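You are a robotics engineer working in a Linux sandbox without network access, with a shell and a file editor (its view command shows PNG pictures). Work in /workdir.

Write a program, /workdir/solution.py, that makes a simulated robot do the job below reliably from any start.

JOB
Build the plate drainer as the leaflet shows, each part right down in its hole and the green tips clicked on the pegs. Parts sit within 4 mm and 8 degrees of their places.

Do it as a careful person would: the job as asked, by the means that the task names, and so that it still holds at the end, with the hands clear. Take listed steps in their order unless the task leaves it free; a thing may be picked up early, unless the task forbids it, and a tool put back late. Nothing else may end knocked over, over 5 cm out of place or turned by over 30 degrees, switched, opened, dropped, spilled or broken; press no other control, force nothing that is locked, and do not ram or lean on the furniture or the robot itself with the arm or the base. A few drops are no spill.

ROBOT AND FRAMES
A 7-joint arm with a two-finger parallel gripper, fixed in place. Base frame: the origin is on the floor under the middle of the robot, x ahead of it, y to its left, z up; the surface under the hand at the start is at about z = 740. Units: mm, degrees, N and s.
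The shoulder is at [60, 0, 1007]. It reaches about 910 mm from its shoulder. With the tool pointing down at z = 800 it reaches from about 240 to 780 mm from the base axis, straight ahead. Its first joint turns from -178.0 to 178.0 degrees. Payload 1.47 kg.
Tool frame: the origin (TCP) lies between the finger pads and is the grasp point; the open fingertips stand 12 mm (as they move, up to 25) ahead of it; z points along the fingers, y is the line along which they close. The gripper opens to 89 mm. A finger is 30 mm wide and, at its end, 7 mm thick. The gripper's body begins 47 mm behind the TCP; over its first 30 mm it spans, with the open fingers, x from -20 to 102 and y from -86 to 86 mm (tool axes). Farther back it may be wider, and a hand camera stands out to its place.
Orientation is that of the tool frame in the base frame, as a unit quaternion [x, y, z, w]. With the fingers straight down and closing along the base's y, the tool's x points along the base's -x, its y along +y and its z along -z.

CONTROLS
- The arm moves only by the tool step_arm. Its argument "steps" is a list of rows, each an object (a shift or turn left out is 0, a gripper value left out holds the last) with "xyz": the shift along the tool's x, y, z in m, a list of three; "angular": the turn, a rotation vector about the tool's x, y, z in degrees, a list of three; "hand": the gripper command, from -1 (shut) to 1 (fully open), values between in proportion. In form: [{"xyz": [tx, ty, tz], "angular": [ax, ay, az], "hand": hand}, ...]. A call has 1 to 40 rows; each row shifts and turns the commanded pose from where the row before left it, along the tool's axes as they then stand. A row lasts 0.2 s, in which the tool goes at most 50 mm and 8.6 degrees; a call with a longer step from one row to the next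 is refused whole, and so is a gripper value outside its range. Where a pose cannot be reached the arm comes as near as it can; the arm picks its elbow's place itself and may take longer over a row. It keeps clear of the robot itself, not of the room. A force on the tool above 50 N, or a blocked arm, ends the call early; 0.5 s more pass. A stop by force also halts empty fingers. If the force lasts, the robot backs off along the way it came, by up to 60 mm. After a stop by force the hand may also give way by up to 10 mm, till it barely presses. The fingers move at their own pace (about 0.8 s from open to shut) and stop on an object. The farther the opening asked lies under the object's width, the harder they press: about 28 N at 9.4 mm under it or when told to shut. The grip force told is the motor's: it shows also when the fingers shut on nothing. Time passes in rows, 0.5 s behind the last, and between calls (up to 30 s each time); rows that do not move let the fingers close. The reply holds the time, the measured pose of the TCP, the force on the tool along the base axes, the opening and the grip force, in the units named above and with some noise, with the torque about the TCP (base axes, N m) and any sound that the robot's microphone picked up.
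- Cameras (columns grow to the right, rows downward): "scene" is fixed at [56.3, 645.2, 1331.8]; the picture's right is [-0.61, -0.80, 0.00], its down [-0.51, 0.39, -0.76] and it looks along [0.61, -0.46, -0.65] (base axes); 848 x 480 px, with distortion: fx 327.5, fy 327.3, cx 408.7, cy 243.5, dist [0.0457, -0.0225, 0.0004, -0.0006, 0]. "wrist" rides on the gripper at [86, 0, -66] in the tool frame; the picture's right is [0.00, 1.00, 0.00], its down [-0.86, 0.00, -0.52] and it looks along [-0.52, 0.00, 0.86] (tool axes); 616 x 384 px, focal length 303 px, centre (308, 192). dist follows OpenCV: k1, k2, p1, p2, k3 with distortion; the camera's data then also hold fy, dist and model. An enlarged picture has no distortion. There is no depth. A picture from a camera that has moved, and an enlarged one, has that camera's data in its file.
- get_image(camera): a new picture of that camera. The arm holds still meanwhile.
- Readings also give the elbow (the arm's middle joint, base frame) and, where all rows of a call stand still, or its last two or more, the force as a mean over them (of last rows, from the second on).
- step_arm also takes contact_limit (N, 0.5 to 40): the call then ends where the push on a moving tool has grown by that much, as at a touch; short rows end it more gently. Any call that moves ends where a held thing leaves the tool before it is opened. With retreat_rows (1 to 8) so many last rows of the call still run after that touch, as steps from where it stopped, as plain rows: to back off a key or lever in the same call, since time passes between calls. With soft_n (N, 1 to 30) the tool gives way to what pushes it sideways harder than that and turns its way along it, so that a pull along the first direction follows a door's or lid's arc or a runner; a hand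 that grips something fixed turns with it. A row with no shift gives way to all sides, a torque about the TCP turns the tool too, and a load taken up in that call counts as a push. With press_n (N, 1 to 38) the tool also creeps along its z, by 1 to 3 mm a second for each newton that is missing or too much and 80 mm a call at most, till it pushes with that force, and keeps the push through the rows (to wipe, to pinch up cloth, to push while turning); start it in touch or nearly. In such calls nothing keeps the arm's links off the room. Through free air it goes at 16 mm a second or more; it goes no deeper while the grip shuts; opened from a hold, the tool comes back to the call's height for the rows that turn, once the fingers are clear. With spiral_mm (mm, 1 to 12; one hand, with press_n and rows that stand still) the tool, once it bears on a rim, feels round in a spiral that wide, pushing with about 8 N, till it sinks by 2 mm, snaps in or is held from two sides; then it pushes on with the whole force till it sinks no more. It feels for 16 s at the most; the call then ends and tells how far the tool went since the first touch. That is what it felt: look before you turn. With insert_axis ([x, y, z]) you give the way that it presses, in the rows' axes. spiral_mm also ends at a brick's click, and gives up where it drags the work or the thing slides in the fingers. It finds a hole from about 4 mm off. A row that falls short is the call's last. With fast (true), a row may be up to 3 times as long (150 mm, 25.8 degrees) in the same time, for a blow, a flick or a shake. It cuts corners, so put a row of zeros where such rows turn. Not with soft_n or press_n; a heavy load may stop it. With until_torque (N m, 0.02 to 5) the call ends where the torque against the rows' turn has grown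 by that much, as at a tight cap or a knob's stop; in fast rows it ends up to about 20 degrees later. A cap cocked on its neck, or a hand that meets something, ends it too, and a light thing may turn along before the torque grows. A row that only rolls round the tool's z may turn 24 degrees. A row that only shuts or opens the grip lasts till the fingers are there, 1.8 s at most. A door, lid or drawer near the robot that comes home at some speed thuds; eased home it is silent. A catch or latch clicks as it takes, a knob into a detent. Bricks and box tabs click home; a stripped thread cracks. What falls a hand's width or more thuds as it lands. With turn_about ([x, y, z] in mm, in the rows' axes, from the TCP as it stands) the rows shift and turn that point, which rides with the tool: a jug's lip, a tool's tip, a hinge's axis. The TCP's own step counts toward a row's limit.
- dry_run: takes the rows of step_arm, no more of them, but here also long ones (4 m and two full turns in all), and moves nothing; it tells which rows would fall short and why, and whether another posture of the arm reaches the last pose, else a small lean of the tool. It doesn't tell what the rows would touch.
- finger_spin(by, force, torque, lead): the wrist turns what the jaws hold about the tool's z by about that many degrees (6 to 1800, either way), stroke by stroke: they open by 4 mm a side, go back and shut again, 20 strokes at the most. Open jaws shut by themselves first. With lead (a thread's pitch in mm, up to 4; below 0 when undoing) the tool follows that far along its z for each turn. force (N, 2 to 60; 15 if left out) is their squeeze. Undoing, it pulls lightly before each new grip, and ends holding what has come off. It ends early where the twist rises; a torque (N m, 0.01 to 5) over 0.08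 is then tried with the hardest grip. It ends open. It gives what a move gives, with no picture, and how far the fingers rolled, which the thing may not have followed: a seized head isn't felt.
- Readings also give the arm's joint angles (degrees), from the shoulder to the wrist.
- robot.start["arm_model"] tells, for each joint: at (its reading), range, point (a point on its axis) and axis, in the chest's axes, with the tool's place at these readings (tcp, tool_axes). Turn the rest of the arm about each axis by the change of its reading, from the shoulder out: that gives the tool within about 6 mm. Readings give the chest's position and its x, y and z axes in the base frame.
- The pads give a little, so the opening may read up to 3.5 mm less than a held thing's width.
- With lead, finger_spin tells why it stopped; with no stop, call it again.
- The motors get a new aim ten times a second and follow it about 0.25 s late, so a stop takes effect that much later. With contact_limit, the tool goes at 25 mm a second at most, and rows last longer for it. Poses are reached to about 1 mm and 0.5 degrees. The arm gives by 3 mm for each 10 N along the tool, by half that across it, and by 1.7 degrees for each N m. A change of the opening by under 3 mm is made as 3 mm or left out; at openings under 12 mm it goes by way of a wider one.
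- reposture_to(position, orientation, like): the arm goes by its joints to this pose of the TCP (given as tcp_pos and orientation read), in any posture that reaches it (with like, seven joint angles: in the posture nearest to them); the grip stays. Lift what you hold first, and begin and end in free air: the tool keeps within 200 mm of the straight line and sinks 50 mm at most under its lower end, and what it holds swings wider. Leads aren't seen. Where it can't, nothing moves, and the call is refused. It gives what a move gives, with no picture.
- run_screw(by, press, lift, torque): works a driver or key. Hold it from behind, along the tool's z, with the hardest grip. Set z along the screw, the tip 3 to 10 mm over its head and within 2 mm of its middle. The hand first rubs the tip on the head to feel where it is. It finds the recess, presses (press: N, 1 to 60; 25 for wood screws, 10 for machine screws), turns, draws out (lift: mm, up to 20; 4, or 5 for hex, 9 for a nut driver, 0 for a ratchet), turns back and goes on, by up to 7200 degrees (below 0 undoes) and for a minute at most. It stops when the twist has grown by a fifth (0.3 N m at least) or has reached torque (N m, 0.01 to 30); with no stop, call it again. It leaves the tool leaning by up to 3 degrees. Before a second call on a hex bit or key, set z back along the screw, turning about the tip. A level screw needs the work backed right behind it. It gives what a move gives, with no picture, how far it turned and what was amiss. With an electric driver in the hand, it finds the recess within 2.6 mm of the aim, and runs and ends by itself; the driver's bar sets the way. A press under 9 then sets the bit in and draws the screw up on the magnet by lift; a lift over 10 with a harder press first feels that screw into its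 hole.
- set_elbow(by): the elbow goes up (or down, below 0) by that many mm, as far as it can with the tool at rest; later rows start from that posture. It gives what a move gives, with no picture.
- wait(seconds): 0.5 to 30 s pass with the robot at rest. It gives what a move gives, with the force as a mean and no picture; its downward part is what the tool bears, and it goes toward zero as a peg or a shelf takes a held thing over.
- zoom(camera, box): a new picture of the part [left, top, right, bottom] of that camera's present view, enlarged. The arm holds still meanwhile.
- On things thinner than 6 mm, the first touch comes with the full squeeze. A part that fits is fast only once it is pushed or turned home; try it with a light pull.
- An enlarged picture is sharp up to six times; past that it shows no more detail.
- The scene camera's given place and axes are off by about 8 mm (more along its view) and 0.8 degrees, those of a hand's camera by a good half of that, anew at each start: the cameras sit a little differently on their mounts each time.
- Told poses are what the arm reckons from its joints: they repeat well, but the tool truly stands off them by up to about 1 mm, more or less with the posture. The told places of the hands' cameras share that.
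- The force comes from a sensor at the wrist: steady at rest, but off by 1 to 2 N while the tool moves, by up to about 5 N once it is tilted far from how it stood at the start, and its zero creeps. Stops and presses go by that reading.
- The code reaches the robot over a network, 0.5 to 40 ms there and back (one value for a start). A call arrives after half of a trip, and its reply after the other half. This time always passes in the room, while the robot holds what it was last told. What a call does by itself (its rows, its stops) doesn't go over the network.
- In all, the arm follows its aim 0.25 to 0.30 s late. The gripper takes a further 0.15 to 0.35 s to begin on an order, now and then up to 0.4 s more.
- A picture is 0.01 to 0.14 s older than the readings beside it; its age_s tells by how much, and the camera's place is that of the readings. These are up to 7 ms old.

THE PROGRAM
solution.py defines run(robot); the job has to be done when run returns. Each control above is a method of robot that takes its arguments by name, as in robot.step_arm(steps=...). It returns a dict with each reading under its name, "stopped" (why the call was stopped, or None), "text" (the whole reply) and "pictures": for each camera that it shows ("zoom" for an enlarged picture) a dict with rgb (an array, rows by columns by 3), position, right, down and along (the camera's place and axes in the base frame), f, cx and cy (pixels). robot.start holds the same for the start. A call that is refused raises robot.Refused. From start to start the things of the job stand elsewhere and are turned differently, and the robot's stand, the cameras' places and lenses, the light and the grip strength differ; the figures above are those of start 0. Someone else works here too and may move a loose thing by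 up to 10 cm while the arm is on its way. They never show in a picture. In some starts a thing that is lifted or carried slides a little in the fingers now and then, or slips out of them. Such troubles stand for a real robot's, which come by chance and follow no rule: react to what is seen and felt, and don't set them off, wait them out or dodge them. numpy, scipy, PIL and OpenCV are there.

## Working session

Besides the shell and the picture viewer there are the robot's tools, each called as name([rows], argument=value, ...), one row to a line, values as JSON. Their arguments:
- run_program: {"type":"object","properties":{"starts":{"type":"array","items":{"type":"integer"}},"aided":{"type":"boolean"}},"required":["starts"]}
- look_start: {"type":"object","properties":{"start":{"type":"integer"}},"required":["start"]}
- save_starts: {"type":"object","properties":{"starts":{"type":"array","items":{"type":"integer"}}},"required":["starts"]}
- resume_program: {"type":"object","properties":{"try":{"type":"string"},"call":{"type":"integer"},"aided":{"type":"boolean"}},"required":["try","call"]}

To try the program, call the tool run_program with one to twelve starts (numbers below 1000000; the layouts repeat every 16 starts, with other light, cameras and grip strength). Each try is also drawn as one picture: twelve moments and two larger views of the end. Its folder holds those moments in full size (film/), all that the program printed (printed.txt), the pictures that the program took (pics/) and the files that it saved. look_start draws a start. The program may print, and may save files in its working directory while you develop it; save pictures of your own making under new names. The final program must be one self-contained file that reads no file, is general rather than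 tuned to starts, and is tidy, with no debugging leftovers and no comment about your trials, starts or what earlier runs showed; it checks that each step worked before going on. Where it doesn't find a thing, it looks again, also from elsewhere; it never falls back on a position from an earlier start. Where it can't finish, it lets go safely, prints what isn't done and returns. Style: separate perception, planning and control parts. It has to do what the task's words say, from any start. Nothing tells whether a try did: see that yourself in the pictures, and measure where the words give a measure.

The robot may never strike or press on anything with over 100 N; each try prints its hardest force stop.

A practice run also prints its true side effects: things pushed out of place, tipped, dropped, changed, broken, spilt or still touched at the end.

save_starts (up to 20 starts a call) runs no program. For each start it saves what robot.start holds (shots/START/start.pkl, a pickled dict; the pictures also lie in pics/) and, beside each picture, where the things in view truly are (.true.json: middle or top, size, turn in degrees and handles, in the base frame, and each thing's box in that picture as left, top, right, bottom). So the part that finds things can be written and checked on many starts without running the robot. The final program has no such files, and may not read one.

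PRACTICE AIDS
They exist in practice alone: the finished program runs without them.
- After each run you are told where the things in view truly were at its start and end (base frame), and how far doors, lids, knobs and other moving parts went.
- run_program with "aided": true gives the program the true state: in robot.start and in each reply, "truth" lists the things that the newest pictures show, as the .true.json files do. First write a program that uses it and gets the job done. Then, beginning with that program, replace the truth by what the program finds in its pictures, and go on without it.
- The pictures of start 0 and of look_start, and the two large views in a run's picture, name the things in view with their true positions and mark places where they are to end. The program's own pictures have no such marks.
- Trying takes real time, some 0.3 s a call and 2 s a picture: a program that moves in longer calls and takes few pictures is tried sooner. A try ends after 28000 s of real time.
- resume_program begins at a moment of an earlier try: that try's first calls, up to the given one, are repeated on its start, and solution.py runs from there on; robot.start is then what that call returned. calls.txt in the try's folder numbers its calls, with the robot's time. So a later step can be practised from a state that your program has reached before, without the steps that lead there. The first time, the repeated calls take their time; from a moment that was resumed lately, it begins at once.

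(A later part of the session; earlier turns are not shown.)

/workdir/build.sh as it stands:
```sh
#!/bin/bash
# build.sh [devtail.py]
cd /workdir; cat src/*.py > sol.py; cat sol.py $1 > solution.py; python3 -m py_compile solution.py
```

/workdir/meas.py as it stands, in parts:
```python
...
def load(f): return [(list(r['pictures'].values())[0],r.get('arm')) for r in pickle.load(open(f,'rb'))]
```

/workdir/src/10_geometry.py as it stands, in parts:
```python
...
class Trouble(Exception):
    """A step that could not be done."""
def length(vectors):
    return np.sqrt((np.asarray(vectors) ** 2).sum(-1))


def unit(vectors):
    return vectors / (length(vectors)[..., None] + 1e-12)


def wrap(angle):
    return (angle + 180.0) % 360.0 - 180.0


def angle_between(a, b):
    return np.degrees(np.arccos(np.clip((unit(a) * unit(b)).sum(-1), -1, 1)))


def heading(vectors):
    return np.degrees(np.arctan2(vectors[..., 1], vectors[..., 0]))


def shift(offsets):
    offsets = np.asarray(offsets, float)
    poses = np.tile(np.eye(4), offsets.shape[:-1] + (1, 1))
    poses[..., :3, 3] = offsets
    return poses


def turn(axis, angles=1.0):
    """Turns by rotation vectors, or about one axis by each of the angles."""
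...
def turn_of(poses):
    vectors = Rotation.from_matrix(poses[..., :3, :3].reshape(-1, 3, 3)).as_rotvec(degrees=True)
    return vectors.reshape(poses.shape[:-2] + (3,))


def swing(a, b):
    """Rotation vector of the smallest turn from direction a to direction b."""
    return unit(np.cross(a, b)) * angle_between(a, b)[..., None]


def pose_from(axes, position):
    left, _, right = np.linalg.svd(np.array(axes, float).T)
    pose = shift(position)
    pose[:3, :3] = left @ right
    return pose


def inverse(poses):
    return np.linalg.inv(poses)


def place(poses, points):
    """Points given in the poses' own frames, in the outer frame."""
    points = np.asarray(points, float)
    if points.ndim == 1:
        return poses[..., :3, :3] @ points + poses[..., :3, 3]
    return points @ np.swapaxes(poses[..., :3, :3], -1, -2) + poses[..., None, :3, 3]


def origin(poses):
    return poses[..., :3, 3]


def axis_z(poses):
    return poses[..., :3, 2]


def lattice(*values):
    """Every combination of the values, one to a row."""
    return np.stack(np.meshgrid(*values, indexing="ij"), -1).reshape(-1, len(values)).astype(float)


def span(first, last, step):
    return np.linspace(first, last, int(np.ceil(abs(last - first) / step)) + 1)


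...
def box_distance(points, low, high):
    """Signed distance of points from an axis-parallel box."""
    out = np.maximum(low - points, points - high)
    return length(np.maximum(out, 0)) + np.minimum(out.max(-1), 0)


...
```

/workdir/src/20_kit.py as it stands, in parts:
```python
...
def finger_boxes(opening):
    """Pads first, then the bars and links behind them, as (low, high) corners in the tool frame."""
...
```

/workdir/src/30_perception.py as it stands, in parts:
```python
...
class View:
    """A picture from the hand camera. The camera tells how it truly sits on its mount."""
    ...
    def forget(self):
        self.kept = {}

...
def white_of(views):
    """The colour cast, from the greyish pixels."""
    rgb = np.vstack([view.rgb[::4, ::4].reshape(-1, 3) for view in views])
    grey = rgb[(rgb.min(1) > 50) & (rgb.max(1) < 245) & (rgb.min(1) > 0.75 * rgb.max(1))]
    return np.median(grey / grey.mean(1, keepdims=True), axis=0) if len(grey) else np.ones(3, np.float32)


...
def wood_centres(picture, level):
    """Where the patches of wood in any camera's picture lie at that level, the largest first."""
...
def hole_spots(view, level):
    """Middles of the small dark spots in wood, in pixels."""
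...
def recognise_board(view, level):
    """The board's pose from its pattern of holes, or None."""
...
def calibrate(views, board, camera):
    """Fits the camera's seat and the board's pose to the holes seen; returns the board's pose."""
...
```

```bash
cd /workdir; cat > src/40_planning.py <<'EOF'
# =============================================================================
# Planning
# =============================================================================

class Kinematics:
    """The arm's joints, to tell beforehand which poses it reaches at ease."""

    def __init__(self, start):
        model, chest = start["arm_model"], pose_from(start["chest axes"], start["chest position"])
        self.zero, self.limits = np.array(model["at"]), np.array(model["range"])
        self.points = place(chest, model["point"])
        self.axes = unit(np.array(model["axis"]) @ chest[:3, :3].T)
        self.home = chest @ pose_from(model["tool_axes"], model["tcp"])
        self.shoulder = self.points[0]

    def forward(self, joints):
        """The tool's poses, and the joints' axes and points."""
        moved, axes, points = np.tile(np.eye(4), (len(joints), 1, 1)), [], []
        for axis, point, angles in zip(self.axes, self.points, (joints - self.zero).T):
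            axes.append(moved[:, :3, :3] @ axis)
            points.append(place(moved, point))
            moved = moved @ shift(point) @ turn(axis, angles) @ shift(-point)
        return moved @ self.home, np.stack(axes, 1), np.stack(points, 1)

    def bearing(self, tools):
        return heading(origin(tools) - self.shoulder)

    def twist(self, tools):
        """How far the hand is turned from having its camera outward."""
        return wrap(yaw_and_lean(tools)[0] - self.bearing(tools))

    def solve(self, tools):
        """Joint angles with the elbow up, the strain of each posture (inf: out of reach), and
        balls round the forearm."""
        joints = np.tile([0.0, 10, 0, 100, 0, 80, 0], (len(tools), 1))
        joints[:, 0], joints[:, 6] = self.bearing(tools), -self.twist(tools)
        for step in range(30):
            poses, axes, points = self.forward(joints)
            miss = np.hstack([(origin(tools) - origin(poses)) / 5, turn_of(tools @ inverse(poses))])
            slopes = np.concatenate([np.radians(np.cross(axes, origin(poses)[:, None] - points)) / 5, axes], 2)
            elbow_up = np.eye(7)[2] * (0.01 if step < 20 else 0.0)
            matrix = slopes @ np.swapaxes(slopes, 1, 2) + np.diag(elbow_up + (0.02 if step < 8 else 0.002))
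            change = np.linalg.solve(matrix, slopes @ miss[..., None] - (elbow_up * joints)[..., None])[..., 0]
            joints += change / np.maximum(1, abs(change).max(1, keepdims=True) / 25)
            joints = np.clip(joints, self.limits[:, 0] + 4, self.limits[:, 1] - 4)
            joints[:, 3] = np.clip(joints[:, 3], 34, 168)
        strain = (np.maximum(0, 55 - joints[:, 3]) / 10 + np.maximum(0, joints[:, 3] - 150) / 10
                  + np.maximum(0, abs(joints[:, 6]) - 110) / 25 + np.maximum(0, abs(joints[:, 4]) - 60) / 40
                  + np.maximum(0, 25 - joints[:, 5]) / 25 + abs(joints[:, 2]) / 40)
        strain[length(miss) > 0.3] = np.inf
        forearm = np.stack([points[:, 4] + (points[:, 3] - points[:, 4]) * share for share in (0, 0.2, 0.4)], 1)
        return joints, strain, forearm


def yaw_and_lean(tools):
    """A tool's orientation as a heading with the fingers down, then a lean (a rotation vector)."""
    lean = swing(-Z, axis_z(tools))
    return heading((turn(-lean) @ tools)[..., :3, 0]), lean


def tool_poses(positions, yaws, leans):
    return shift(positions) @ turn(leans) @ turn(Z, yaws) @ DOWN


def straight(start, goal, step=45.0, spin=None):
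    """Poses along a straight way, without the first. The hand turns by spin, else the short way."""
    (yaw, lean), (last_yaw, last_lean) = yaw_and_lean(start), yaw_and_lean(goal)
    spin = wrap(last_yaw - yaw) if spin is None else spin
    way = origin(goal) - origin(start)
    count = int(max(length(way) / step, (abs(spin) + length(last_lean - lean)) / 8.0)) + 1
    shares = np.arange(1, count + 1)[:, None] / count
    return tool_poses(origin(start) + shares * way, yaw + shares[:, 0] * spin, lean + shares * (last_lean - lean))


def box_edges(boxes, step):
    points = []
    for low, high in boxes:
        grid = lattice(*[span(a, b, step) for a, b in zip(low, high)])
        points.append(grid[(np.isclose(grid, low) | np.isclose(grid, high)).sum(1) >= 2])
    return np.vstack(points)


class Slab:
    """A box-shaped obstacle."""

    def __init__(self, pose, low, high):
        self.pose, self.low, self.high = pose, np.array(low, float), np.array(high, float)

    def distance(self, points):
        return box_distance(place(inverse(self.pose), points), self.low, self.high)


class Part:
    """One part: where it is, whether it stands in a holder, and the seat it has been put in."""

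    def __init__(self, kind, pose, in_holder=False):
        self.kind, self.pose, self.in_holder, self.seat = kind, pose, in_holder, None

    @property
    def middle(self):
        return place(self.pose, self.kind.middle)

    def balls(self):
        return np.column_stack([place(self.pose, self.kind.balls[:, :3]), self.kind.balls[:, 3]])


class Room:
    """What is known of the table and the things on it."""

    def __init__(self, kinematics, level):
        self.kinematics = kinematics
        self.board = None
        self.table_level = level
        self.supports, self.fixtures, self.parts = [], [], []
        self.column = Slab(shift(kinematics.shoulder), (-85, -85, -400), (85, 85, 90))

    def slabs(self):
        table = Slab(np.eye(4), (-3000, -3000, 0), (3000, 3000, self.table_level))
        return [table, self.column] + self.supports + self.fixtures

    def level_at(self, points):
        """The height of what a thing at these places would rest on."""
        levels = np.full(points.shape[:-1], self.table_level)
        for slab in self.supports:
            local = place(inverse(slab.pose), points)[..., :2]
            inside = ((local > slab.low[:2]) & (local < slab.high[:2])).all(-1)
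            levels = np.where(inside, np.maximum(levels, slab.pose[2, 3] + slab.high[2]), levels)
        return levels

    def balls(self, but=None):
        return np.vstack([np.zeros((0, 4))] + [part.balls() for part in self.parts if part is not but])

    def drift_zones(self, but):
        """The space in which tall loose things may stand by now if someone has moved them."""
        return [Slab(shift(part.middle * (1, 1, 0)), (-125, -125, 0), (125, 125, part.balls()[:, 2].max() + 5))
                for part in self.parts if part is not but and part.seat is None and part.kind in (POT, INSERT)]

    def hand_clearance(self, tools, opening, but=None):
        """The least gap between the hand and everything else. All but the pads count 3 mm larger."""
        boxes = np.concatenate([finger_boxes(opening), BODY_BOXES])
        boxes[2:] += np.array([[-3.0], [3.0]])
        points = place(tools, np.vstack([box_edges(boxes[:2], 8.0), box_edges(boxes[2:], 40.0)]))
        gaps = np.min([slab.distance(points).min(-1) for slab in self.slabs()], axis=0)
        balls = self.balls(but)
        balls = balls[length(balls[:, None, :3] - origin(tools)).min(1) < 220]
        if len(balls):
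            local = place(inverse(tools), balls[:, :3])
            for low, high in boxes:
                gaps = np.minimum(gaps, (box_distance(local, low, high) - balls[:, 3]).min(-1))
        return gaps

    def ball_clearance(self, centres, radii, but=None, zones=()):
        """The least gap between each set of balls and everything else."""
        gaps = np.min([(slab.distance(centres) - radii).min(-1) for slab in self.slabs() + list(zones)], axis=0)
        balls = self.balls(but)
        for index, some in enumerate(centres):
            near = balls[length(balls[:, :3] - some.mean(0)) < 150]
            if len(near):
                gaps[index] = min(gaps[index], ((length(near[:, None, :3] - some) - radii).T - near[:, 3]).min())
        return gaps

    def arm_strain(self, tools, but=None):
        """The cost of holding the tool there: inf if it is out of reach or the forearm hits something."""
        _, strain, forearm = self.kinematics.solve(tools)
        strain[self.ball_clearance(forearm, 55.0, but) < 5] = np.inf
        return strain

    def costs(self, ways, opening, but=None, least=0.8):
        """The cost of each way, given as a few tool poses that must all be free and in reach."""
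        costs = np.where((axis_z(ways[:, 0])[:, 2] < 0.1) & (abs(self.kinematics.twist(ways[:, 0])) < 165),
                         0.0, np.inf)
        for stage in range(ways.shape[1]):
            open_ = np.isfinite(costs)
            if open_.any():
                gaps = self.hand_clearance(ways[open_, stage], opening, but)
                costs[open_] += np.where(gaps < least, np.inf, np.maximum(0, 8 - gaps) / 8)
        open_ = np.isfinite(costs)
        if open_.any():
            strain = self.arm_strain(ways[open_].reshape(-1, 4, 4), but)
            costs[open_] += strain.reshape(-1, ways.shape[1]).max(1)
        return costs

    def route(self, start, twist, goal, opening, held=None, in_tool=None):
        """The lowest free way from start to goal, as legs of tool poses."""
        kinematics = self.kinematics
        spin = kinematics.twist(goal) - twist + wrap(kinematics.bearing(goal) - kinematics.bearing(start))

        def clearance(tools, zones=()):
            gaps = self.hand_clearance(tools, opening, held)
            if held:
                centres = place(tools @ in_tool, held.kind.balls[:, :3])
                gaps = np.minimum(gaps, self.ball_clearance(centres, held.kind.balls[:, 3], held, zones))
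            return gaps

        def raised(pose, level, inward):
            toward = (kinematics.shoulder - origin(pose)) * (1, 1, 0)
            return shift(Z * max(0, level - pose[2, 3]) + unit(toward) * inward * (length(toward) > 550)) @ pose

        at_ends = clearance(np.stack([start, goal]))
        lowest = min(start[2, 3], goal[2, 3])
        for zones in (self.drift_zones(held), ()):
            for level, inward in lattice(lowest + np.arange(0, 330, 30), (0, 90)):
                first, last = raised(start, level, inward), raised(goal, level, inward)
                legs = [straight(start, first, 12.0), straight(first, last, 20.0, spin), straight(last, goal, 12.0)]
                poses = np.concatenate(legs)
                needed = np.minimum(10, np.minimum(*(gap - 0.5 + length(origin(poses) - origin(end)) / 5
                                                     for gap, end in zip(at_ends, (start, goal)))))
                crossing = np.repeat([False, True, False], [len(leg) for leg in legs])
                if ((clearance(poses[crossing], zones) >= needed[crossing]).all()
                        and (clearance(poses[~crossing]) >= needed[~crossing]).all()
                        and np.isfinite(self.arm_strain(poses[abs(kinematics.twist(poses)) < 165][::2], held)).all()):
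                    legs = [straight(start, first), straight(first, last, spin=spin), straight(last, goal)]
                    return [leg for leg, (a, b) in zip(legs, ((start, first), (first, last), (last, goal)))
                            if not np.allclose(a, b)]
        raise Trouble("no free way for the hand")

    def viewpoint(self, tool, target, distance, opening, earlier=()):
        """A tool pose from which the camera sees the target: near the present one, but from
        another direction than the earlier ones."""
        yaws, tilts, ranges = lattice(np.arange(0, 360, 20), (-15, 0, 15, 30), (distance, distance + 70)).T
        tools = turn(Z, yaws) @ DOWN @ turn(Y, tilts)
        sights = axis_z(tools @ CAMERA_IN_TOOL)
        tools = shift(target - ranges[:, None] * sights - origin(tools @ CAMERA_IN_TOOL)) @ tools
        costs = (self.costs(tools[:, None], opening, least=25.0) + (ranges - distance) / 70
                 + abs(self.kinematics.twist(tools) - self.kinematics.twist(tool)) / 120 + abs(tilts - 5) / 60)
        for eye in earlier:
            costs += np.maximum(0, 45 - angle_between(sights, target - eye)) / 6
        return tools[costs.argmin()] if np.isfinite(costs.min()) else None


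EOF
cat > src/50_control.py <<'EOF'
# =============================================================================
# Control
# =============================================================================

class Arm:
    """Moves the tool and the fingers, and keeps track of the commanded pose."""

    def __init__(self, robot):
        self.robot, self.reply = robot, robot.start
        self.aim = self.pose

    @property
    def pose(self):
        pose = shift(self.reply["tcp_pos"])
        pose[:3, :3] = Rotation.from_quat(self.reply["orientation"]).as_matrix()
        return pose

    @property
    def opening(self):
        return self.reply["width"]

    def step(self, rows, **options):
        self.reply = self.robot.step_arm(steps=rows, **options)
        return not self.reply["stopped"]

    def follow(self, poses, **options):
        """Goes through the poses; False if something stopped the arm."""
        moves = inverse(np.concatenate([self.aim[None], poses[:-1]])) @ poses
        rows = [{"xyz": (origin(move) / 1000).tolist(), "angular": turn_of(move).tolist()} for move in moves]
        for first in range(0, len(rows), 40):
            if not self.step(rows[first:first + 40], **options):
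                self.aim = self.pose
                return False
        # The commanded pose isn't told; lean the reckoning of it toward the readings.
        miss = inverse(poses[-1]) @ self.pose
        share = 0.3 if length(origin(miss)) < 1.5 else 1.0
        self.aim = poses[-1] @ shift(share * origin(miss)) @ turn(share * turn_of(miss))
        return True

    def move(self, goal, step=45.0, **options):
        return self.follow(straight(self.aim, goal, step), **options)

    def grip(self, opening):
        self.step([{"hand": float(np.clip(2 * opening / WIDEST - 1, -1, 1))}])
        return self.opening


class Camera:
    """The camera on the hand."""

    def __init__(self, robot, arm):
        self.robot, self.arm = robot, arm
        self.error, self.white = np.eye(4), np.ones(3, np.float32)
        self.whole = View(robot.start["pictures"]["wrist"], self, arm.opening)

    def look(self):
        return View(self.robot.get_image(camera="wrist")["pictures"]["wrist"], self, self.arm.opening)

    def look_at(self, points, margin):
        """An enlarged picture that holds the points and margin mm round them."""
        local = place(inverse(self.arm.pose @ CAMERA_IN_TOOL @ self.error), points)
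        pixels, rim = self.whole.pixels(local), margin * self.whole.focal / np.maximum(local[:, 2:], 30)
        size = np.array(self.whole.rgb.shape[1::-1], float)
        low, high = np.clip((pixels - rim).min(0), 0, size), np.clip((pixels + rim).max(0), 0, size)
        share = max(((high - low) / size).max(), 1 / 6)
        if share > 0.9:
            return self.look()
        corner = np.clip((low + high - size * share) / 2, 0, size * (1 - share))
        reply = self.robot.zoom(camera="wrist", box=[round(v) for v in (*corner, *(corner + size * share))])
        return View(reply["pictures"]["zoom"], self, self.arm.opening)


EOF
cat > src/60_job.py <<'EOF'
# =============================================================================
# The job
# =============================================================================

class Surveyor:
    """Carries the camera about and keeps the room's picture up to date."""

    def __init__(self, robot):
        self.robot = robot
        self.arm = Arm(robot)
        self.camera = Camera(robot, self.arm)
        self.kinematics = Kinematics(robot.start)
        self.room = Room(self.kinematics, TABLE_GUESS)

    def travel(self, goal, held=None, in_tool=None):
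        arm = self.arm
        twist, wrist = self.kinematics.twist(arm.aim), -arm.reply["joint angles"][6]
        for leg in self.room.route(arm.aim, wrist + wrap(twist - wrist), goal, arm.opening, held, in_tool):
            if not arm.follow(leg):
                print("stopped", arm.reply["text"])
                return False
        return True

    def look_from_round(self, target, distance, count, margin=None):
        views = []
        for _ in range(count):
            tool = self.room.viewpoint(self.arm.aim, target, distance, self.arm.opening,
                                       [origin(view.pose) for view in views])
            if tool is not None and self.travel(tool):
                views.append(self.camera.look_at(target[None], margin) if margin else self.camera.look())
        return views

    def find_board(self):
        room, level = self.room, TABLE_GUESS + MAT_THICKNESS + BOARD_THICKNESS
        # Until the table has been seen, the hand stays above anything that may stand on it.
        room.fixtures = [Slab(shift((0, 0, level)), (-3000, -3000, -50), (3000, 3000, 110))]
        self.arm.grip(12.0)
        board = recognise_board(self.camera.whole, level)
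        hints = [spot for name in ("wrist", "scene") for spot in wood_centres(self.robot.start["pictures"][name], level)]
        hints += [place(shift(self.kinematics.shoulder * (1, 1, 0)) @ turn(Z, bearing), (470, 0, level))
                  for bearing in (0, 40, 80, 120, -40, -80, -120)]
        while board is None and hints:
            spot = hints.pop(0)
            if length((spot - self.kinematics.shoulder)[:2]) < 750:
                for view in self.look_from_round(spot, 380, 1):
                    board = recognise_board(view, level)
        if board is None:
            raise Trouble("the board was not found")
        side, views = np.sign(self.kinematics.twist(self.arm.aim)), []
        for twist, tilt, distance, spot in ((120, 0, 330, (0, 0)), (75, 28, 440, (60, 60)), (25, -12, 330, (-30, 40)),
                                            (-25, 25, 240, (0, 30)), (-80, 5, 360, (0, -90))):
            target = place(board, (*spot, 0))
            tool = turn(Z, self.kinematics.bearing(shift(target)) + side * twist) @ DOWN @ turn(Y, tilt)
            eye = tool @ CAMERA_IN_TOOL
            tool = shift(target - distance * axis_z(eye) - origin(eye)) @ tool
            if np.isfinite(room.costs(tool[None, None], self.arm.opening)[0]) and self.travel(tool):
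                views.append(self.camera.look())
        self.camera.white = white_of(views)
        room.board = calibrate(views + [self.camera.whole], board, self.camera)
        for view in views:
            view.forget()
        return views


EOF
cat > dev_survey.py <<'EOF'
import pickle,time
class Rec:
    def __init__(s,robot): s.r=robot; s.start=robot.start; s.Refused=robot.Refused; s.log=[]
    def __getattr__(s,n):
        def f(**k):
            r=getattr(s.r,n)(**k); s.log.append((n,k,r)); return r
        return f
def run(robot):
    robot=Rec(robot); S=Surveyor(robot); t=time.process_time()
    try:
        views=S.find_board(); B=S.room.board
        print('board',np.round(origin(B),2),round(heading(B[:3,0]),2),'cam',np.round(origin(S.camera.error),2),np.round(turn_of(S.camera.error),2),S.camera.white,len(views))
        S.room.fixtures.append(Slab(B,(190,-260,-40),(450,330,250)))
        views+=S.look_from_round(place(B,(-20,-320,0)),400,3)
        views+=S.look_from_round(place(B,(-10,310,30)),300,2)
        print(S.arm.reply['t'],time.process_time()-t)
        pickle.dump(dict(board=B,error=S.camera.error,white=S.camera.white,views=[(v.rgb.astype(np.uint8),v.told,v.focal,v.centre,v.opening) for v in views],joints=[r['joint angles'] for n,k,r in robot.log if 'joint angles' in r]),open('survey.pkl','wb'))
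    except Exception:
        import traceback; traceback.print_exc()
EOF
./build.sh dev_survey.py; python3 - <<'EOF'
import pickle,time,numpy as np
from sol import *
for s in range(16):
    st=pickle.load(open(f'shots/{s}/start.pkl','rb'))
    class R: start=st
    S=Surveyor(R); b=recognise_board(S.camera.whole,776)
    t=time.time(); j,strain,_=S.kinematics.solve(S.arm.pose[None])
    print(s,len(hole_spots(S.camera.whole,776)),None if b is None else (np.round(origin(b)),round(heading(b[:3,0]),1)),[np.round(x[:2]) for n in ('wrist','scene') for x in wood_centres(st['pictures'][n],776)],np.round(j[0]),strain,round(time.time()-t,3))
EOF
```

```text
0 23 (array([491., 150., 784.]), np.float64(-0.2)) [array([469., 150.]), array([738.,  -5.]), array([883., 285.]), array([473., 173.]), array([222.,  49.]), array([733., -12.])] [  16.  -16.   -0.  123.   -0.   73. -164.] [2.14615682] 0.053
1 15 None [array([308., 485.]), array([534., 561.]), array([418., 732.]), array([ 412., -185.]), array([280., 451.]), array([-1384.,  1700.])] [  57.    3.    0.   99.   -0.   78. -122.] [0.49826223] 0.043
2 17 (array([289., 491., 783.]), np.float64(45.2)) [array([248., 505.]), array([388., 724.]), array([572., 825.]), array([283., 480.])] [  73.  -26.   -0.  135.   -0.   71. -107.] [1.31293024e-10] 0.035
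3 2 None [array([465., 273.]), array([ 532., -119.]), array([663., 438.]), array([ 416., -177.]), array([411., 348.]), array([ 57., 275.])] [ -9. -28.   0. 126.   0.  83. 171.] [2.43111198] 0.047
4 20 (array([392., 385., 778.]), np.float64(44.3)) [array([359., 399.]), array([680., 444.]), array([862., 952.]), array([364., 346.]), array([ 485., -207.]), array([ 620., -317.])] [  62.  -10.   -0.  110.    0.   80. -118.] [0.32562774] 0.042
5 23 (array([447., 141., 781.]), np.float64(-1.2)) [array([438., 142.]), array([692., 124.]), array([ 398., -120.]), array([438., 151.]), array([198., 170.]), array([709., 167.])] [  21.  -11.   -0.  118.   -0.   74. -159.] [1.95653731] 0.044
6 17 (array([321., 467., 772.]), np.float64(45.5)) [array([289., 474.]), array([535., 632.]), array([396., 699.]), array([ 429., -147.]), array([307., 436.]), array([-1618.,  1968.])] [  55.  -25.   -0.  122.    0.   83. -125.] [0.59191789] 0.042
7 7 None [array([364., 365.]), array([598., 477.]), array([474., 276.]), array([341., 481.])] [  25.  -27.   -0.  137.    0.   70. -155.] [1.80941404] 0.052
8 0 None [array([455., 318.]), array([535., 297.]), array([582., 250.]), array([409., 457.]), array([716., 525.]), array([736., 846.])] [   9.  -14.   -2.  124.   -1.   70. -171.] [inf] 0.045
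9 18 (array([292., 490., 777.]), np.float64(45.4)) [array([255., 502.]), array([433., 885.]), array([546., 629.]), array([274., 514.]), array([518., 639.]), array([394., 903.])] [  80.    0.   -0.  107.   -0.   73. -100.] [1.07732455e-11] 0.045
10 18 (array([398., 451., 771.]), np.float64(44.7)) [array([357., 461.]), array([415., 718.]), array([585., 568.]), array([384., 468.]), array([560., 596.]), array([438., 881.])] [  68.   -5.   -0.  112.   -0.   73. -112.] [0.08708939] 0.04
11 12 None [array([467., 346.]), array([693., 512.]), array([427., 385.]), array([674., 491.]), array([775., 820.])] [  10.  -28.   -1.  124.   -1.   84. -171.] [inf] 0.037
12 11 None [array([471., 155.]), array([247., -47.]), array([248., 516.]), array([1165., 2163.]), array([480., 108.]), array([234., 227.])] [  59.  -29.    0.  125.    0.   84. -121.] [0.43421599] 0.048
13 22 (array([496., 149., 776.]), np.float64(-0.0)) [array([475., 143.]), array([738.,  79.]), array([734., 303.]), array([528., 178.]), array([789.,  63.]), array([782., 276.])] [-13. -28.  -0. 127.   0.  81. 167.] [2.26573189] 0.044
14 18 (array([325., 386., 769.]), np.float64(44.5)) [array([273., 414.]), array([426., 579.]), array([535., 439.]), array([330., 398.]), array([-881., 1321.]), array([410., 654.])] [ 88.  -7.  -0. 119.   0.  68. -92.] [5.20187707e-11] 0.04
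15 14 None [array([346., 338.]), array([589., 486.]), array([519., 156.]), array([359., 363.]), array([496., 702.]), array([615., 453.])] [  31.  -31.   -0.  138.    0.   73. -149.] [1.56781821] 0.04
```

```bash
cd /workdir && ls -la && cat build.sh && wc -l src/*.py && cat src/10_geometry.py src/20_kit.py
```

```text
total 172
drwxr-xr-x  9 agent agent  4096 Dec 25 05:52 .
drwxr-xr-x 22 root  root   4096 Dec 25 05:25 ..
drwxr-xr-x  2 agent agent  4096 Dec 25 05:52 __pycache__
-rw-r--r--  1 agent agent  2738 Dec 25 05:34 ba0.py
-rwxr-xr-x  1 agent agent   135 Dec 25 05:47 build.sh
-rw-r--r--  1 agent agent  1133 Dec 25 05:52 dev_survey.py
-rw-r--r--  1 agent agent  1104 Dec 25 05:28 lib0.py
-rw-r--r--  1 agent agent  1275 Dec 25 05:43 meas.py
-rw-r--r--  1 agent agent   794 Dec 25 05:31 mont.py
drwxr-xr-x  2 agent agent  4096 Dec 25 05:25 pics
drwxr-xr-x  7 agent agent  4096 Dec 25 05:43 runs
drwxr-xr-x 18 agent agent  4096 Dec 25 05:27 shots
-rw-r--r--  1 agent agent 52171 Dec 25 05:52 sol.py
-rw-r--r--  1 agent agent 53304 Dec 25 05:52 solution.py
drwxr-xr-x  2 agent agent  4096 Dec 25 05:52 src
drwxr-xr-x  3 agent agent  4096 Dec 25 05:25 start0
drwxr-xr-x  2 agent agent  4096 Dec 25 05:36 tmp
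#!/bin/bash
# build.sh [devtail.py]
cd /workdir; cat src/*.py > sol.py; cat sol.py $1 > solution.py; python3 -m py_compile solution.py
  198 src/10_geometry.py
  179 src/20_kit.py
  359 src/30_perception.py
  230 src/40_planning.py
   72 src/50_control.py
   64 src/60_job.py
 1102 total
"""Builds the plate drainer: pegs, green tips, tall hoops, low hoops, pot, drain insert.

Lengths are mm, angles degrees. A pose is a 4 x 4 matrix in the base frame; most
helpers also take stacks of poses.
"""
import cv2
import numpy as np
from scipy.optimize import least_squares
from scipy.spatial.transform import Rotation

# =============================================================================
# Geometry
# =============================================================================

X, Y, Z = np.eye(3)
NOWHERE = np.zeros(3)


class Trouble(Exception):
    """A step that could not be done."""


def length(vectors):
    return np.sqrt((np.asarray(vectors) ** 2).sum(-1))


def unit(vectors):
    return vectors / (length(vectors)[..., None] + 1e-12)


def wrap(angle):
    return (angle + 180.0) % 360.0 - 180.0


def angle_between(a, b):
    return np.degrees(np.arccos(np.clip((unit(a) * unit(b)).sum(-1), -1, 1)))


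def heading(vectors):
    return np.degrees(np.arctan2(vectors[..., 1], vectors[..., 0]))


def shift(offsets):
    offsets = np.asarray(offsets, float)
    poses = np.tile(np.eye(4), offsets.shape[:-1] + (1, 1))
    poses[..., :3, 3] = offsets
    return poses


def turn(axis, angles=1.0):
    """Turns by rotation vectors, or about one axis by each of the angles."""
    vectors = np.asarray(angles, float)[..., None] * np.asarray(axis, float)
    poses = shift(np.zeros(vectors.shape))
    matrices = Rotation.from_rotvec(vectors.reshape(-1, 3), degrees=True).as_matrix()
    poses[..., :3, :3] = matrices.reshape(vectors.shape + (3,))
    return poses


def turn_of(poses):
    vectors = Rotation.from_matrix(poses[..., :3, :3].reshape(-1, 3, 3)).as_rotvec(degrees=True)
    return vectors.reshape(poses.shape[:-2] + (3,))


def swing(a, b):
    """Rotation vector of the smallest turn from direction a to direction b."""
    return unit(np.cross(a, b)) * angle_between(a, b)[..., None]


def pose_from(axes, position):
    left, _, right = np.linalg.svd(np.array(axes, float).T)
    pose = shift(position)
    pose[:3, :3] = left @ right
    return pose


def inverse(poses):
    return np.linalg.inv(poses)


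def place(poses, points):
    """Points given in the poses' own frames, in the outer frame."""
    points = np.asarray(points, float)
    if points.ndim == 1:
        return poses[..., :3, :3] @ points + poses[..., :3, 3]
    return points @ np.swapaxes(poses[..., :3, :3], -1, -2) + poses[..., None, :3, 3]


def origin(poses):
    return poses[..., :3, 3]


def axis_z(poses):
    return poses[..., :3, 2]


def lattice(*values):
    """Every combination of the values, one to a row."""
    return np.stack(np.meshgrid(*values, indexing="ij"), -1).reshape(-1, len(values)).astype(float)


def span(first, last, step):
    return np.linspace(first, last, int(np.ceil(abs(last - first) / step)) + 1)


def along(corners, step):
    """Evenly spread points on a line through the corners, with their directions and spacing."""
    corners = np.asarray(corners, float)
    way = np.r_[0, np.cumsum(length(np.diff(corners, axis=0)))]
    count = max(1, round(way[-1] / step))
    marks = (np.arange(count) + 0.5) * way[-1] / count
    points = np.column_stack([np.interp(marks, way, column) for column in corners.T])
    directions = unit(np.diff(corners, axis=0))[np.searchsorted(way, marks) - 1]
    return points, directions, way[-1] / count


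def circle(radius, height, count, centre=(0, 0)):
    angles = np.radians(np.arange(count) * 360.0 / count)
    return np.column_stack([centre[0] + radius * np.cos(angles), centre[1] + radius * np.sin(angles),
                            np.full(count, height)])


def box_distance(points, low, high):
    """Signed distance of points from an axis-parallel box."""
    out = np.maximum(low - points, points - high)
    return length(np.maximum(out, 0)) + np.minimum(out.max(-1), 0)


class Outline:
    """The lines along which a thing shows edges, as samples in its own frame.

    A sample is a point of a centre line, its direction and the radius of the rounding
    about it. The edge lies where the line of sight grazes that rounding. It counts while
    its outward normal lies within two bounds and its face is turned to the camera.
    """

    def __init__(self, table=np.zeros((0, 17))):
        self.table = table
        self.point, self.direction, self.bound_a, self.bound_b, self.face = (
            table[:, 3 * i:3 * i + 3] for i in range(5))
        self.radius, self.weight = table[:, 15], table[:, 16]

    def __add__(self, other):
        return Outline(np.vstack([self.table, other.table]))

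    @classmethod
    def of(cls, points, directions, weight, radius=0.0, bounds=(NOWHERE, NOWHERE), face=NOWHERE):
        vectors = [np.broadcast_to(v, points.shape) for v in (points, directions, *bounds, face)]
        return cls(np.column_stack(vectors + [np.full(len(points), v) for v in (radius, weight)]))

    @classmethod
    def rod(cls, corners, radius, step):
        points, directions, spacing = along(corners, step)
        return cls.of(points, directions, spacing, radius) + cls.of(points, -directions, spacing, radius)

    @classmethod
    def rim(cls, radius, height, way, count, rounding=0.0):
        """The end of a turned part, as far as it is on the silhouette; way is Z or -Z."""
        points = circle(radius - rounding, height - way[2] * rounding, count)
        outward = circle(1, 0, count)
        sides = [cls.of(points, sign * np.cross(Z, outward), 2 * np.pi * radius / count, rounding,
                        (outward, way)) for sign in (1, -1)]
        return sides[0] + sides[1]

    @classmethod
    def ring(cls, radius, height, face, count, centre=(0, 0)):
        """A sharp round edge on a flat face."""
        return cls.of(circle(radius, height, count, centre), np.cross(Z, circle(1, 0, count)),
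                      2 * np.pi * radius / count, face=face)

    @classmethod
    def rectangle(cls, low, high, step):
        """Sharp straight edges on the face z = 0."""
        corners = [(x, y, 0) for x, y in (low, (high[0], low[1]), high, (low[0], high[1]), low)]
        return cls.of(*along(corners, step), face=Z)

    def moved(self, pose):
        vectors = [v @ pose[:3, :3].T for v in (self.direction, self.bound_a, self.bound_b, self.face)]
        return Outline(np.column_stack([place(pose, self.point), *vectors, self.radius, self.weight]))

    def thinned(self, count):
        share = max(1.0, len(self.table) / count)
        table = self.table[np.arange(0, len(self.table) - 0.5, share).astype(int)].copy()
        table[:, 16] *= share
        return Outline(table)

    def seen_from(self, eyes):
        """Edge points, their outward normals and their visible lengths (0 where unseen)."""
        sight = self.point - eyes[..., None, :]
        normals = np.cross(self.direction, sight)
        aside = length(normals) + 1e-9
        normals /= aside[..., None]
        seen = (((normals * self.bound_a).sum(-1) >= 0) & ((normals * self.bound_b).sum(-1) >= 0)
                & ((sight * self.face).sum(-1) <= 0) & (aside > 1.1 * self.radius))
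        grazed = self.radius / np.sqrt(np.maximum(1 - (self.radius / aside) ** 2, 0.1))
        points = self.point + grazed[..., None] * normals
        return points, normals, seen * self.weight * aside / length(sight)


# =============================================================================
# The kit and the hand: sizes and shapes
# =============================================================================

TABLE_GUESS = 740.0
BOARD_HALF = np.array([105.0, 170.0])
BOARD_THICKNESS = 26.0
MAT_HALF = np.array([165.0, 430.0])
MAT_THICKNESS = 10.0
HOLE_DEPTH = 18.0
HOOP_HALF = 40.0

# Seats in the board's frame: origin amid its top, x toward the peg row, y away from the recess.
PEG_SEATS = [(68.0, y) for y in (-120.0, -40.0, 40.0, 120.0)]
HOOP_SEATS = [(-40.0, 145.0 - 30.0 * i) for i in range(7)]
POT_SEAT = (-40.0, -115.0)
HOOP_HOLES = [(x + side * HOOP_HALF, y) for x, y in HOOP_SEATS for side in (-1, 1)]
HOLES = np.array([(x, y, 0.0) for x, y in HOOP_HOLES + PEG_SEATS])

DOWN = turn(X, 180.0)
CAMERA_IN_TOOL = pose_from([(0, 1, 0), (-0.856, 0, -0.517), (-0.517, 0, 0.856)], (86.5, 0, -66.7))
WIDEST = 88.8
PAD_HALF = 15.0


def fingertip(opening):
    """How far the fingertips stand ahead of the TCP; the fingers swing on 55 mm links."""
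    return np.sqrt(55.0 ** 2 - (opening / 2 - 8.2) ** 2) - 29.4


def finger_boxes(opening):
    """Pads first, then the bars and links behind them, as (low, high) corners in the tool frame."""
    gap, tip = opening / 2, fingertip(opening)
    boxes = []
    for half, inner, outer, back, front in ((PAD_HALF, gap, gap + 7, 42, 0), (9, gap + 7, gap + 14.5, 40, 11),
                                            (15, gap, gap + 18, 58, 36), (15, gap, gap + 35, 66, 52),
                                            (12, 0, gap + 55, 105, 62)):
        boxes += [((-half, inner, tip - back), (half, outer, tip - front)),
                  ((-half, -outer, tip - back), (half, -inner, tip - front))]
    return np.array(boxes, float)


BODY_BOXES = np.array([((-27, -58, -100), (27, 58, -47)), ((-40, -58, -170), (40, 58, -100)),
                       ((66, -16, -90), (108, 16, -46)), ((30, -8, -145), (85, 8, -75)),
                       ((-68, -25, -160), (-35, 25, -90)), ((-50, -50, -290), (50, 50, -170))], float)


class Grasp:
    """A way to hold a part: the tool's pose in the part's frame, and the width held."""

    def __init__(self, pose, width, opening, cost):
        self.pose, self.width, self.opening, self.cost = pose, width, opening, cost


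def rod_grasp(tilt, height, width, opening, cost=0.0, bite=10.0, offset=NOWHERE):
    """Holds something round along z; tilt 0 is from above, and its sign picks the camera's side."""
    sin, cos = np.sin(np.radians(abs(tilt))), np.cos(np.radians(abs(tilt)))
    if abs(tilt) <= 30:
        across, level = bite * sin, height - bite * cos
    else:
        # A part that lies on its side leaves room only for the pad's leading corner.
        corner = min(width / 2 - 1.3, 12.0)
        forward = min(corner * sin / max(abs(cos), 1e-6), 2 * PAD_HALF * sin)
        middle = (corner * abs(cos) / sin - forward) / 2
        across = corner - PAD_HALF * abs(cos)
        level = height - np.copysign(1, cos) * (middle + PAD_HALF * sin)
    pose = (shift((np.sign(tilt) * across, 0, level)) @ DOWN @ turn(Y, tilt)
            @ shift((0, 0, -fingertip(width))))
    if tilt < 0:
        pose = turn(Z, 180.0) @ pose
    return Grasp(shift(offset) @ pose, width, opening, cost + abs(tilt) / 30)


def rod_grasps(height, width, opening, bite):
    tilts = [0] + [sign * tilt for tilt in (15, 30, 45, 60, 75, 90, 105, 120, 135) for sign in (1, -1)]
    return [rod_grasp(tilt, height, width, opening, bite=bite) for tilt in tilts]


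def hoop_grasps(height, wire):
    """By the bar, rolled so that the camera sees both feet; a flat hoop also by a leg."""
    grasps = []
    for roll, pitch in lattice((-35, -20, 20, 35), (-30, -15, 0, 15, 30)):
        pose = (shift((0, 0, height - wire / 2)) @ DOWN @ turn(X, roll) @ turn(Y, pitch)
                @ shift((0, 0, 9.0 - fingertip(wire))))
        grasps.append(Grasp(pose, wire, wire + 12, (abs(roll) - 20 + abs(pitch)) / 20))
    for tilt, side in lattice((-90, -75, -60, -45, 45, 60, 75, 90), (-1, 1)):
        grasp = rod_grasp(tilt, height - 34, wire, wire + 16, cost=3.0, offset=(0, side * HOOP_HALF, 0))
        grasp.pose = turn(Z, 90.0) @ grasp.pose
        grasps.append(grasp)
    return grasps


def balls_along(corners, radius):
    points = along(corners, radius * 1.5)[0]
    return np.column_stack([points, np.full(len(points), radius)])


def balls_round(radius, height, size):
    points = circle(radius - size, height, int(4 * radius / size))
    return np.column_stack([points, np.full(len(points), size)])


class Kind:
    """A kind of thing. A part's frame has z up and its origin under the part as it stands."""

    def __init__(self, name, outline, height=0.0, colour=None, balls=None, grasps=(), lying=None,
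                 spins=np.arange(0, 360, 15)):
        self.name, self.outline, self.height, self.colour = name, outline, height, colour
        self.balls, self.grasps, self.spins = balls, grasps, turn(Z, spins)
        self.rough = outline.thinned(90)
        self.middle = np.array([0, 0, height / 2])
        self.size = length(outline.point - self.middle).max()
        self.standing = np.eye(4)
        self.lying = None if lying is None else lying @ shift(-self.middle)


def make_peg(radius=5.0, height=115.0):
    outline = (Outline.rod([(0, 0, 3), (0, 0, height - 3)], radius, 3.0)
               + Outline.rim(radius - 0.3, height, Z, 24, 2.0) + Outline.rim(radius - 0.3, 0, -Z, 24, 2.0))
    return Kind("peg", outline, height, "brown", balls_along([(0, 0, 1), (0, 0, height - 1)], radius),
                rod_grasps(height - 16, 2 * radius, 28.0, 12.0), shift((0, 0, radius)) @ turn(Y, 90.0))


def make_tip(radius=9.5, height=21.5, rounding=5.5):
    outline = (Outline.rod([(0, 0, 0), (0, 0, height - rounding)], radius, 1.5)
               + Outline.rim(radius, height, Z, 32, rounding) + Outline.rim(radius, 0, -Z, 32))
    balls = np.vstack([[(0, 0, height - radius, radius)], balls_round(radius, 2.5, 2.5)])
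    return Kind("tip", outline, height, "green", balls, rod_grasps(9.0, 2 * radius, 36.0, 5.0),
                shift((0, 0, radius)) @ turn(Y, 90.0))


def make_hoop(name, height, radius=3.0, bend=14.0):
    quarter = np.radians(np.linspace(0, 90, 7))
    corner = np.column_stack([HOOP_HALF - bend + bend * np.cos(quarter), 0 * quarter,
                              height - radius - bend + bend * np.sin(quarter)])
    half = np.vstack([[(HOOP_HALF, 0, 1.0)], corner])
    wire = np.vstack([half, half[::-1] * (-1, 1, 1)])
    outline = Outline.rod(wire, radius, 3.0)
    for side in (-1, 1):
        outline += Outline.rim(radius, 0, -Z, 12, 1.0).moved(shift((side * HOOP_HALF, 0, 0)))
    return Kind(name, outline, height, None, balls_along(wire, radius), hoop_grasps(height, 2 * radius),
                shift((0, 0, radius)) @ turn(X, 90.0), (0, 180))


def make_pot(radius=29.0, height=95.0, wall=3.0):
    outline = (Outline.rod([(0, 0, 3), (0, 0, height)], radius, 4.0) + Outline.rim(radius, 0, -Z, 40, 2.5)
               + Outline.rim(radius, height, Z, 40) + Outline.ring(radius - wall, height, Z, 32))
    balls = [balls_round(radius, level, 3.0) for level in (3.0, height - 3)]
    balls += [balls_round(radius, level, 5.0) for level in span(14, height - 14, 12)]
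    return Kind("pot", outline, height, None, np.vstack(balls), rod_grasps(height - 28, 2 * radius, 82.0, 8.0),
                shift((0, 0, radius)) @ turn(Y, 90.0))


def make_insert(radius=24.5, height=118.0, stem=3.5, knob=8.0, neck=98.0, disc=3.0):
    outline = (Outline.rim(radius, 0, -Z, 40) + Outline.rim(radius, disc, Z, 40)
               + Outline.rod([(0, 0, 25), (0, 0, neck - 5)], stem, 4.0) + Outline.rim(knob, neck, -Z, 20, 2.0)
               + Outline.rod([(0, 0, neck + 2), (0, 0, height - 3)], knob, 3.0)
               + Outline.rim(knob, height, Z, 20, 3.0))
    balls = np.vstack([balls_round(radius, 3.0, 3.0), balls_along([(0, 0, 3), (0, 0, neck)], stem),
                       [(0, 0, neck + knob, knob), (0, 0, height - knob, knob)]])
    droop = np.degrees(np.arcsin((radius - knob) / (height - 5)))
    return Kind("insert", outline, height, "green", balls, rod_grasps(height - 10, 2 * knob, 40.0, 5.0),
                shift((0, 0, (radius + knob) / 2 - 0.3)) @ turn(Y, 90.0 + droop))


def make_board():
    outline = Outline.rectangle(-BOARD_HALF, BOARD_HALF, 12.0) + Outline.ring(29.3, 0, Z, 24, POT_SEAT)
    for centres, radius in ((HOOP_HOLES, 3.6), (PEG_SEATS, 5.4)):
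        for centre in centres:
            outline += Outline.ring(radius, 0, Z, 10, centre)
    return Kind("board", outline)


PEG, TIP, POT, INSERT = make_peg(), make_tip(), make_pot(), make_insert()
TALL_HOOP, LOW_HOOP = make_hoop("tall hoop", 108.0), make_hoop("low hoop", 76.0)
BOARD = make_board()
MAT = Kind("mat", Outline.rectangle(-MAT_HALF, MAT_HALF, 20.0))
```

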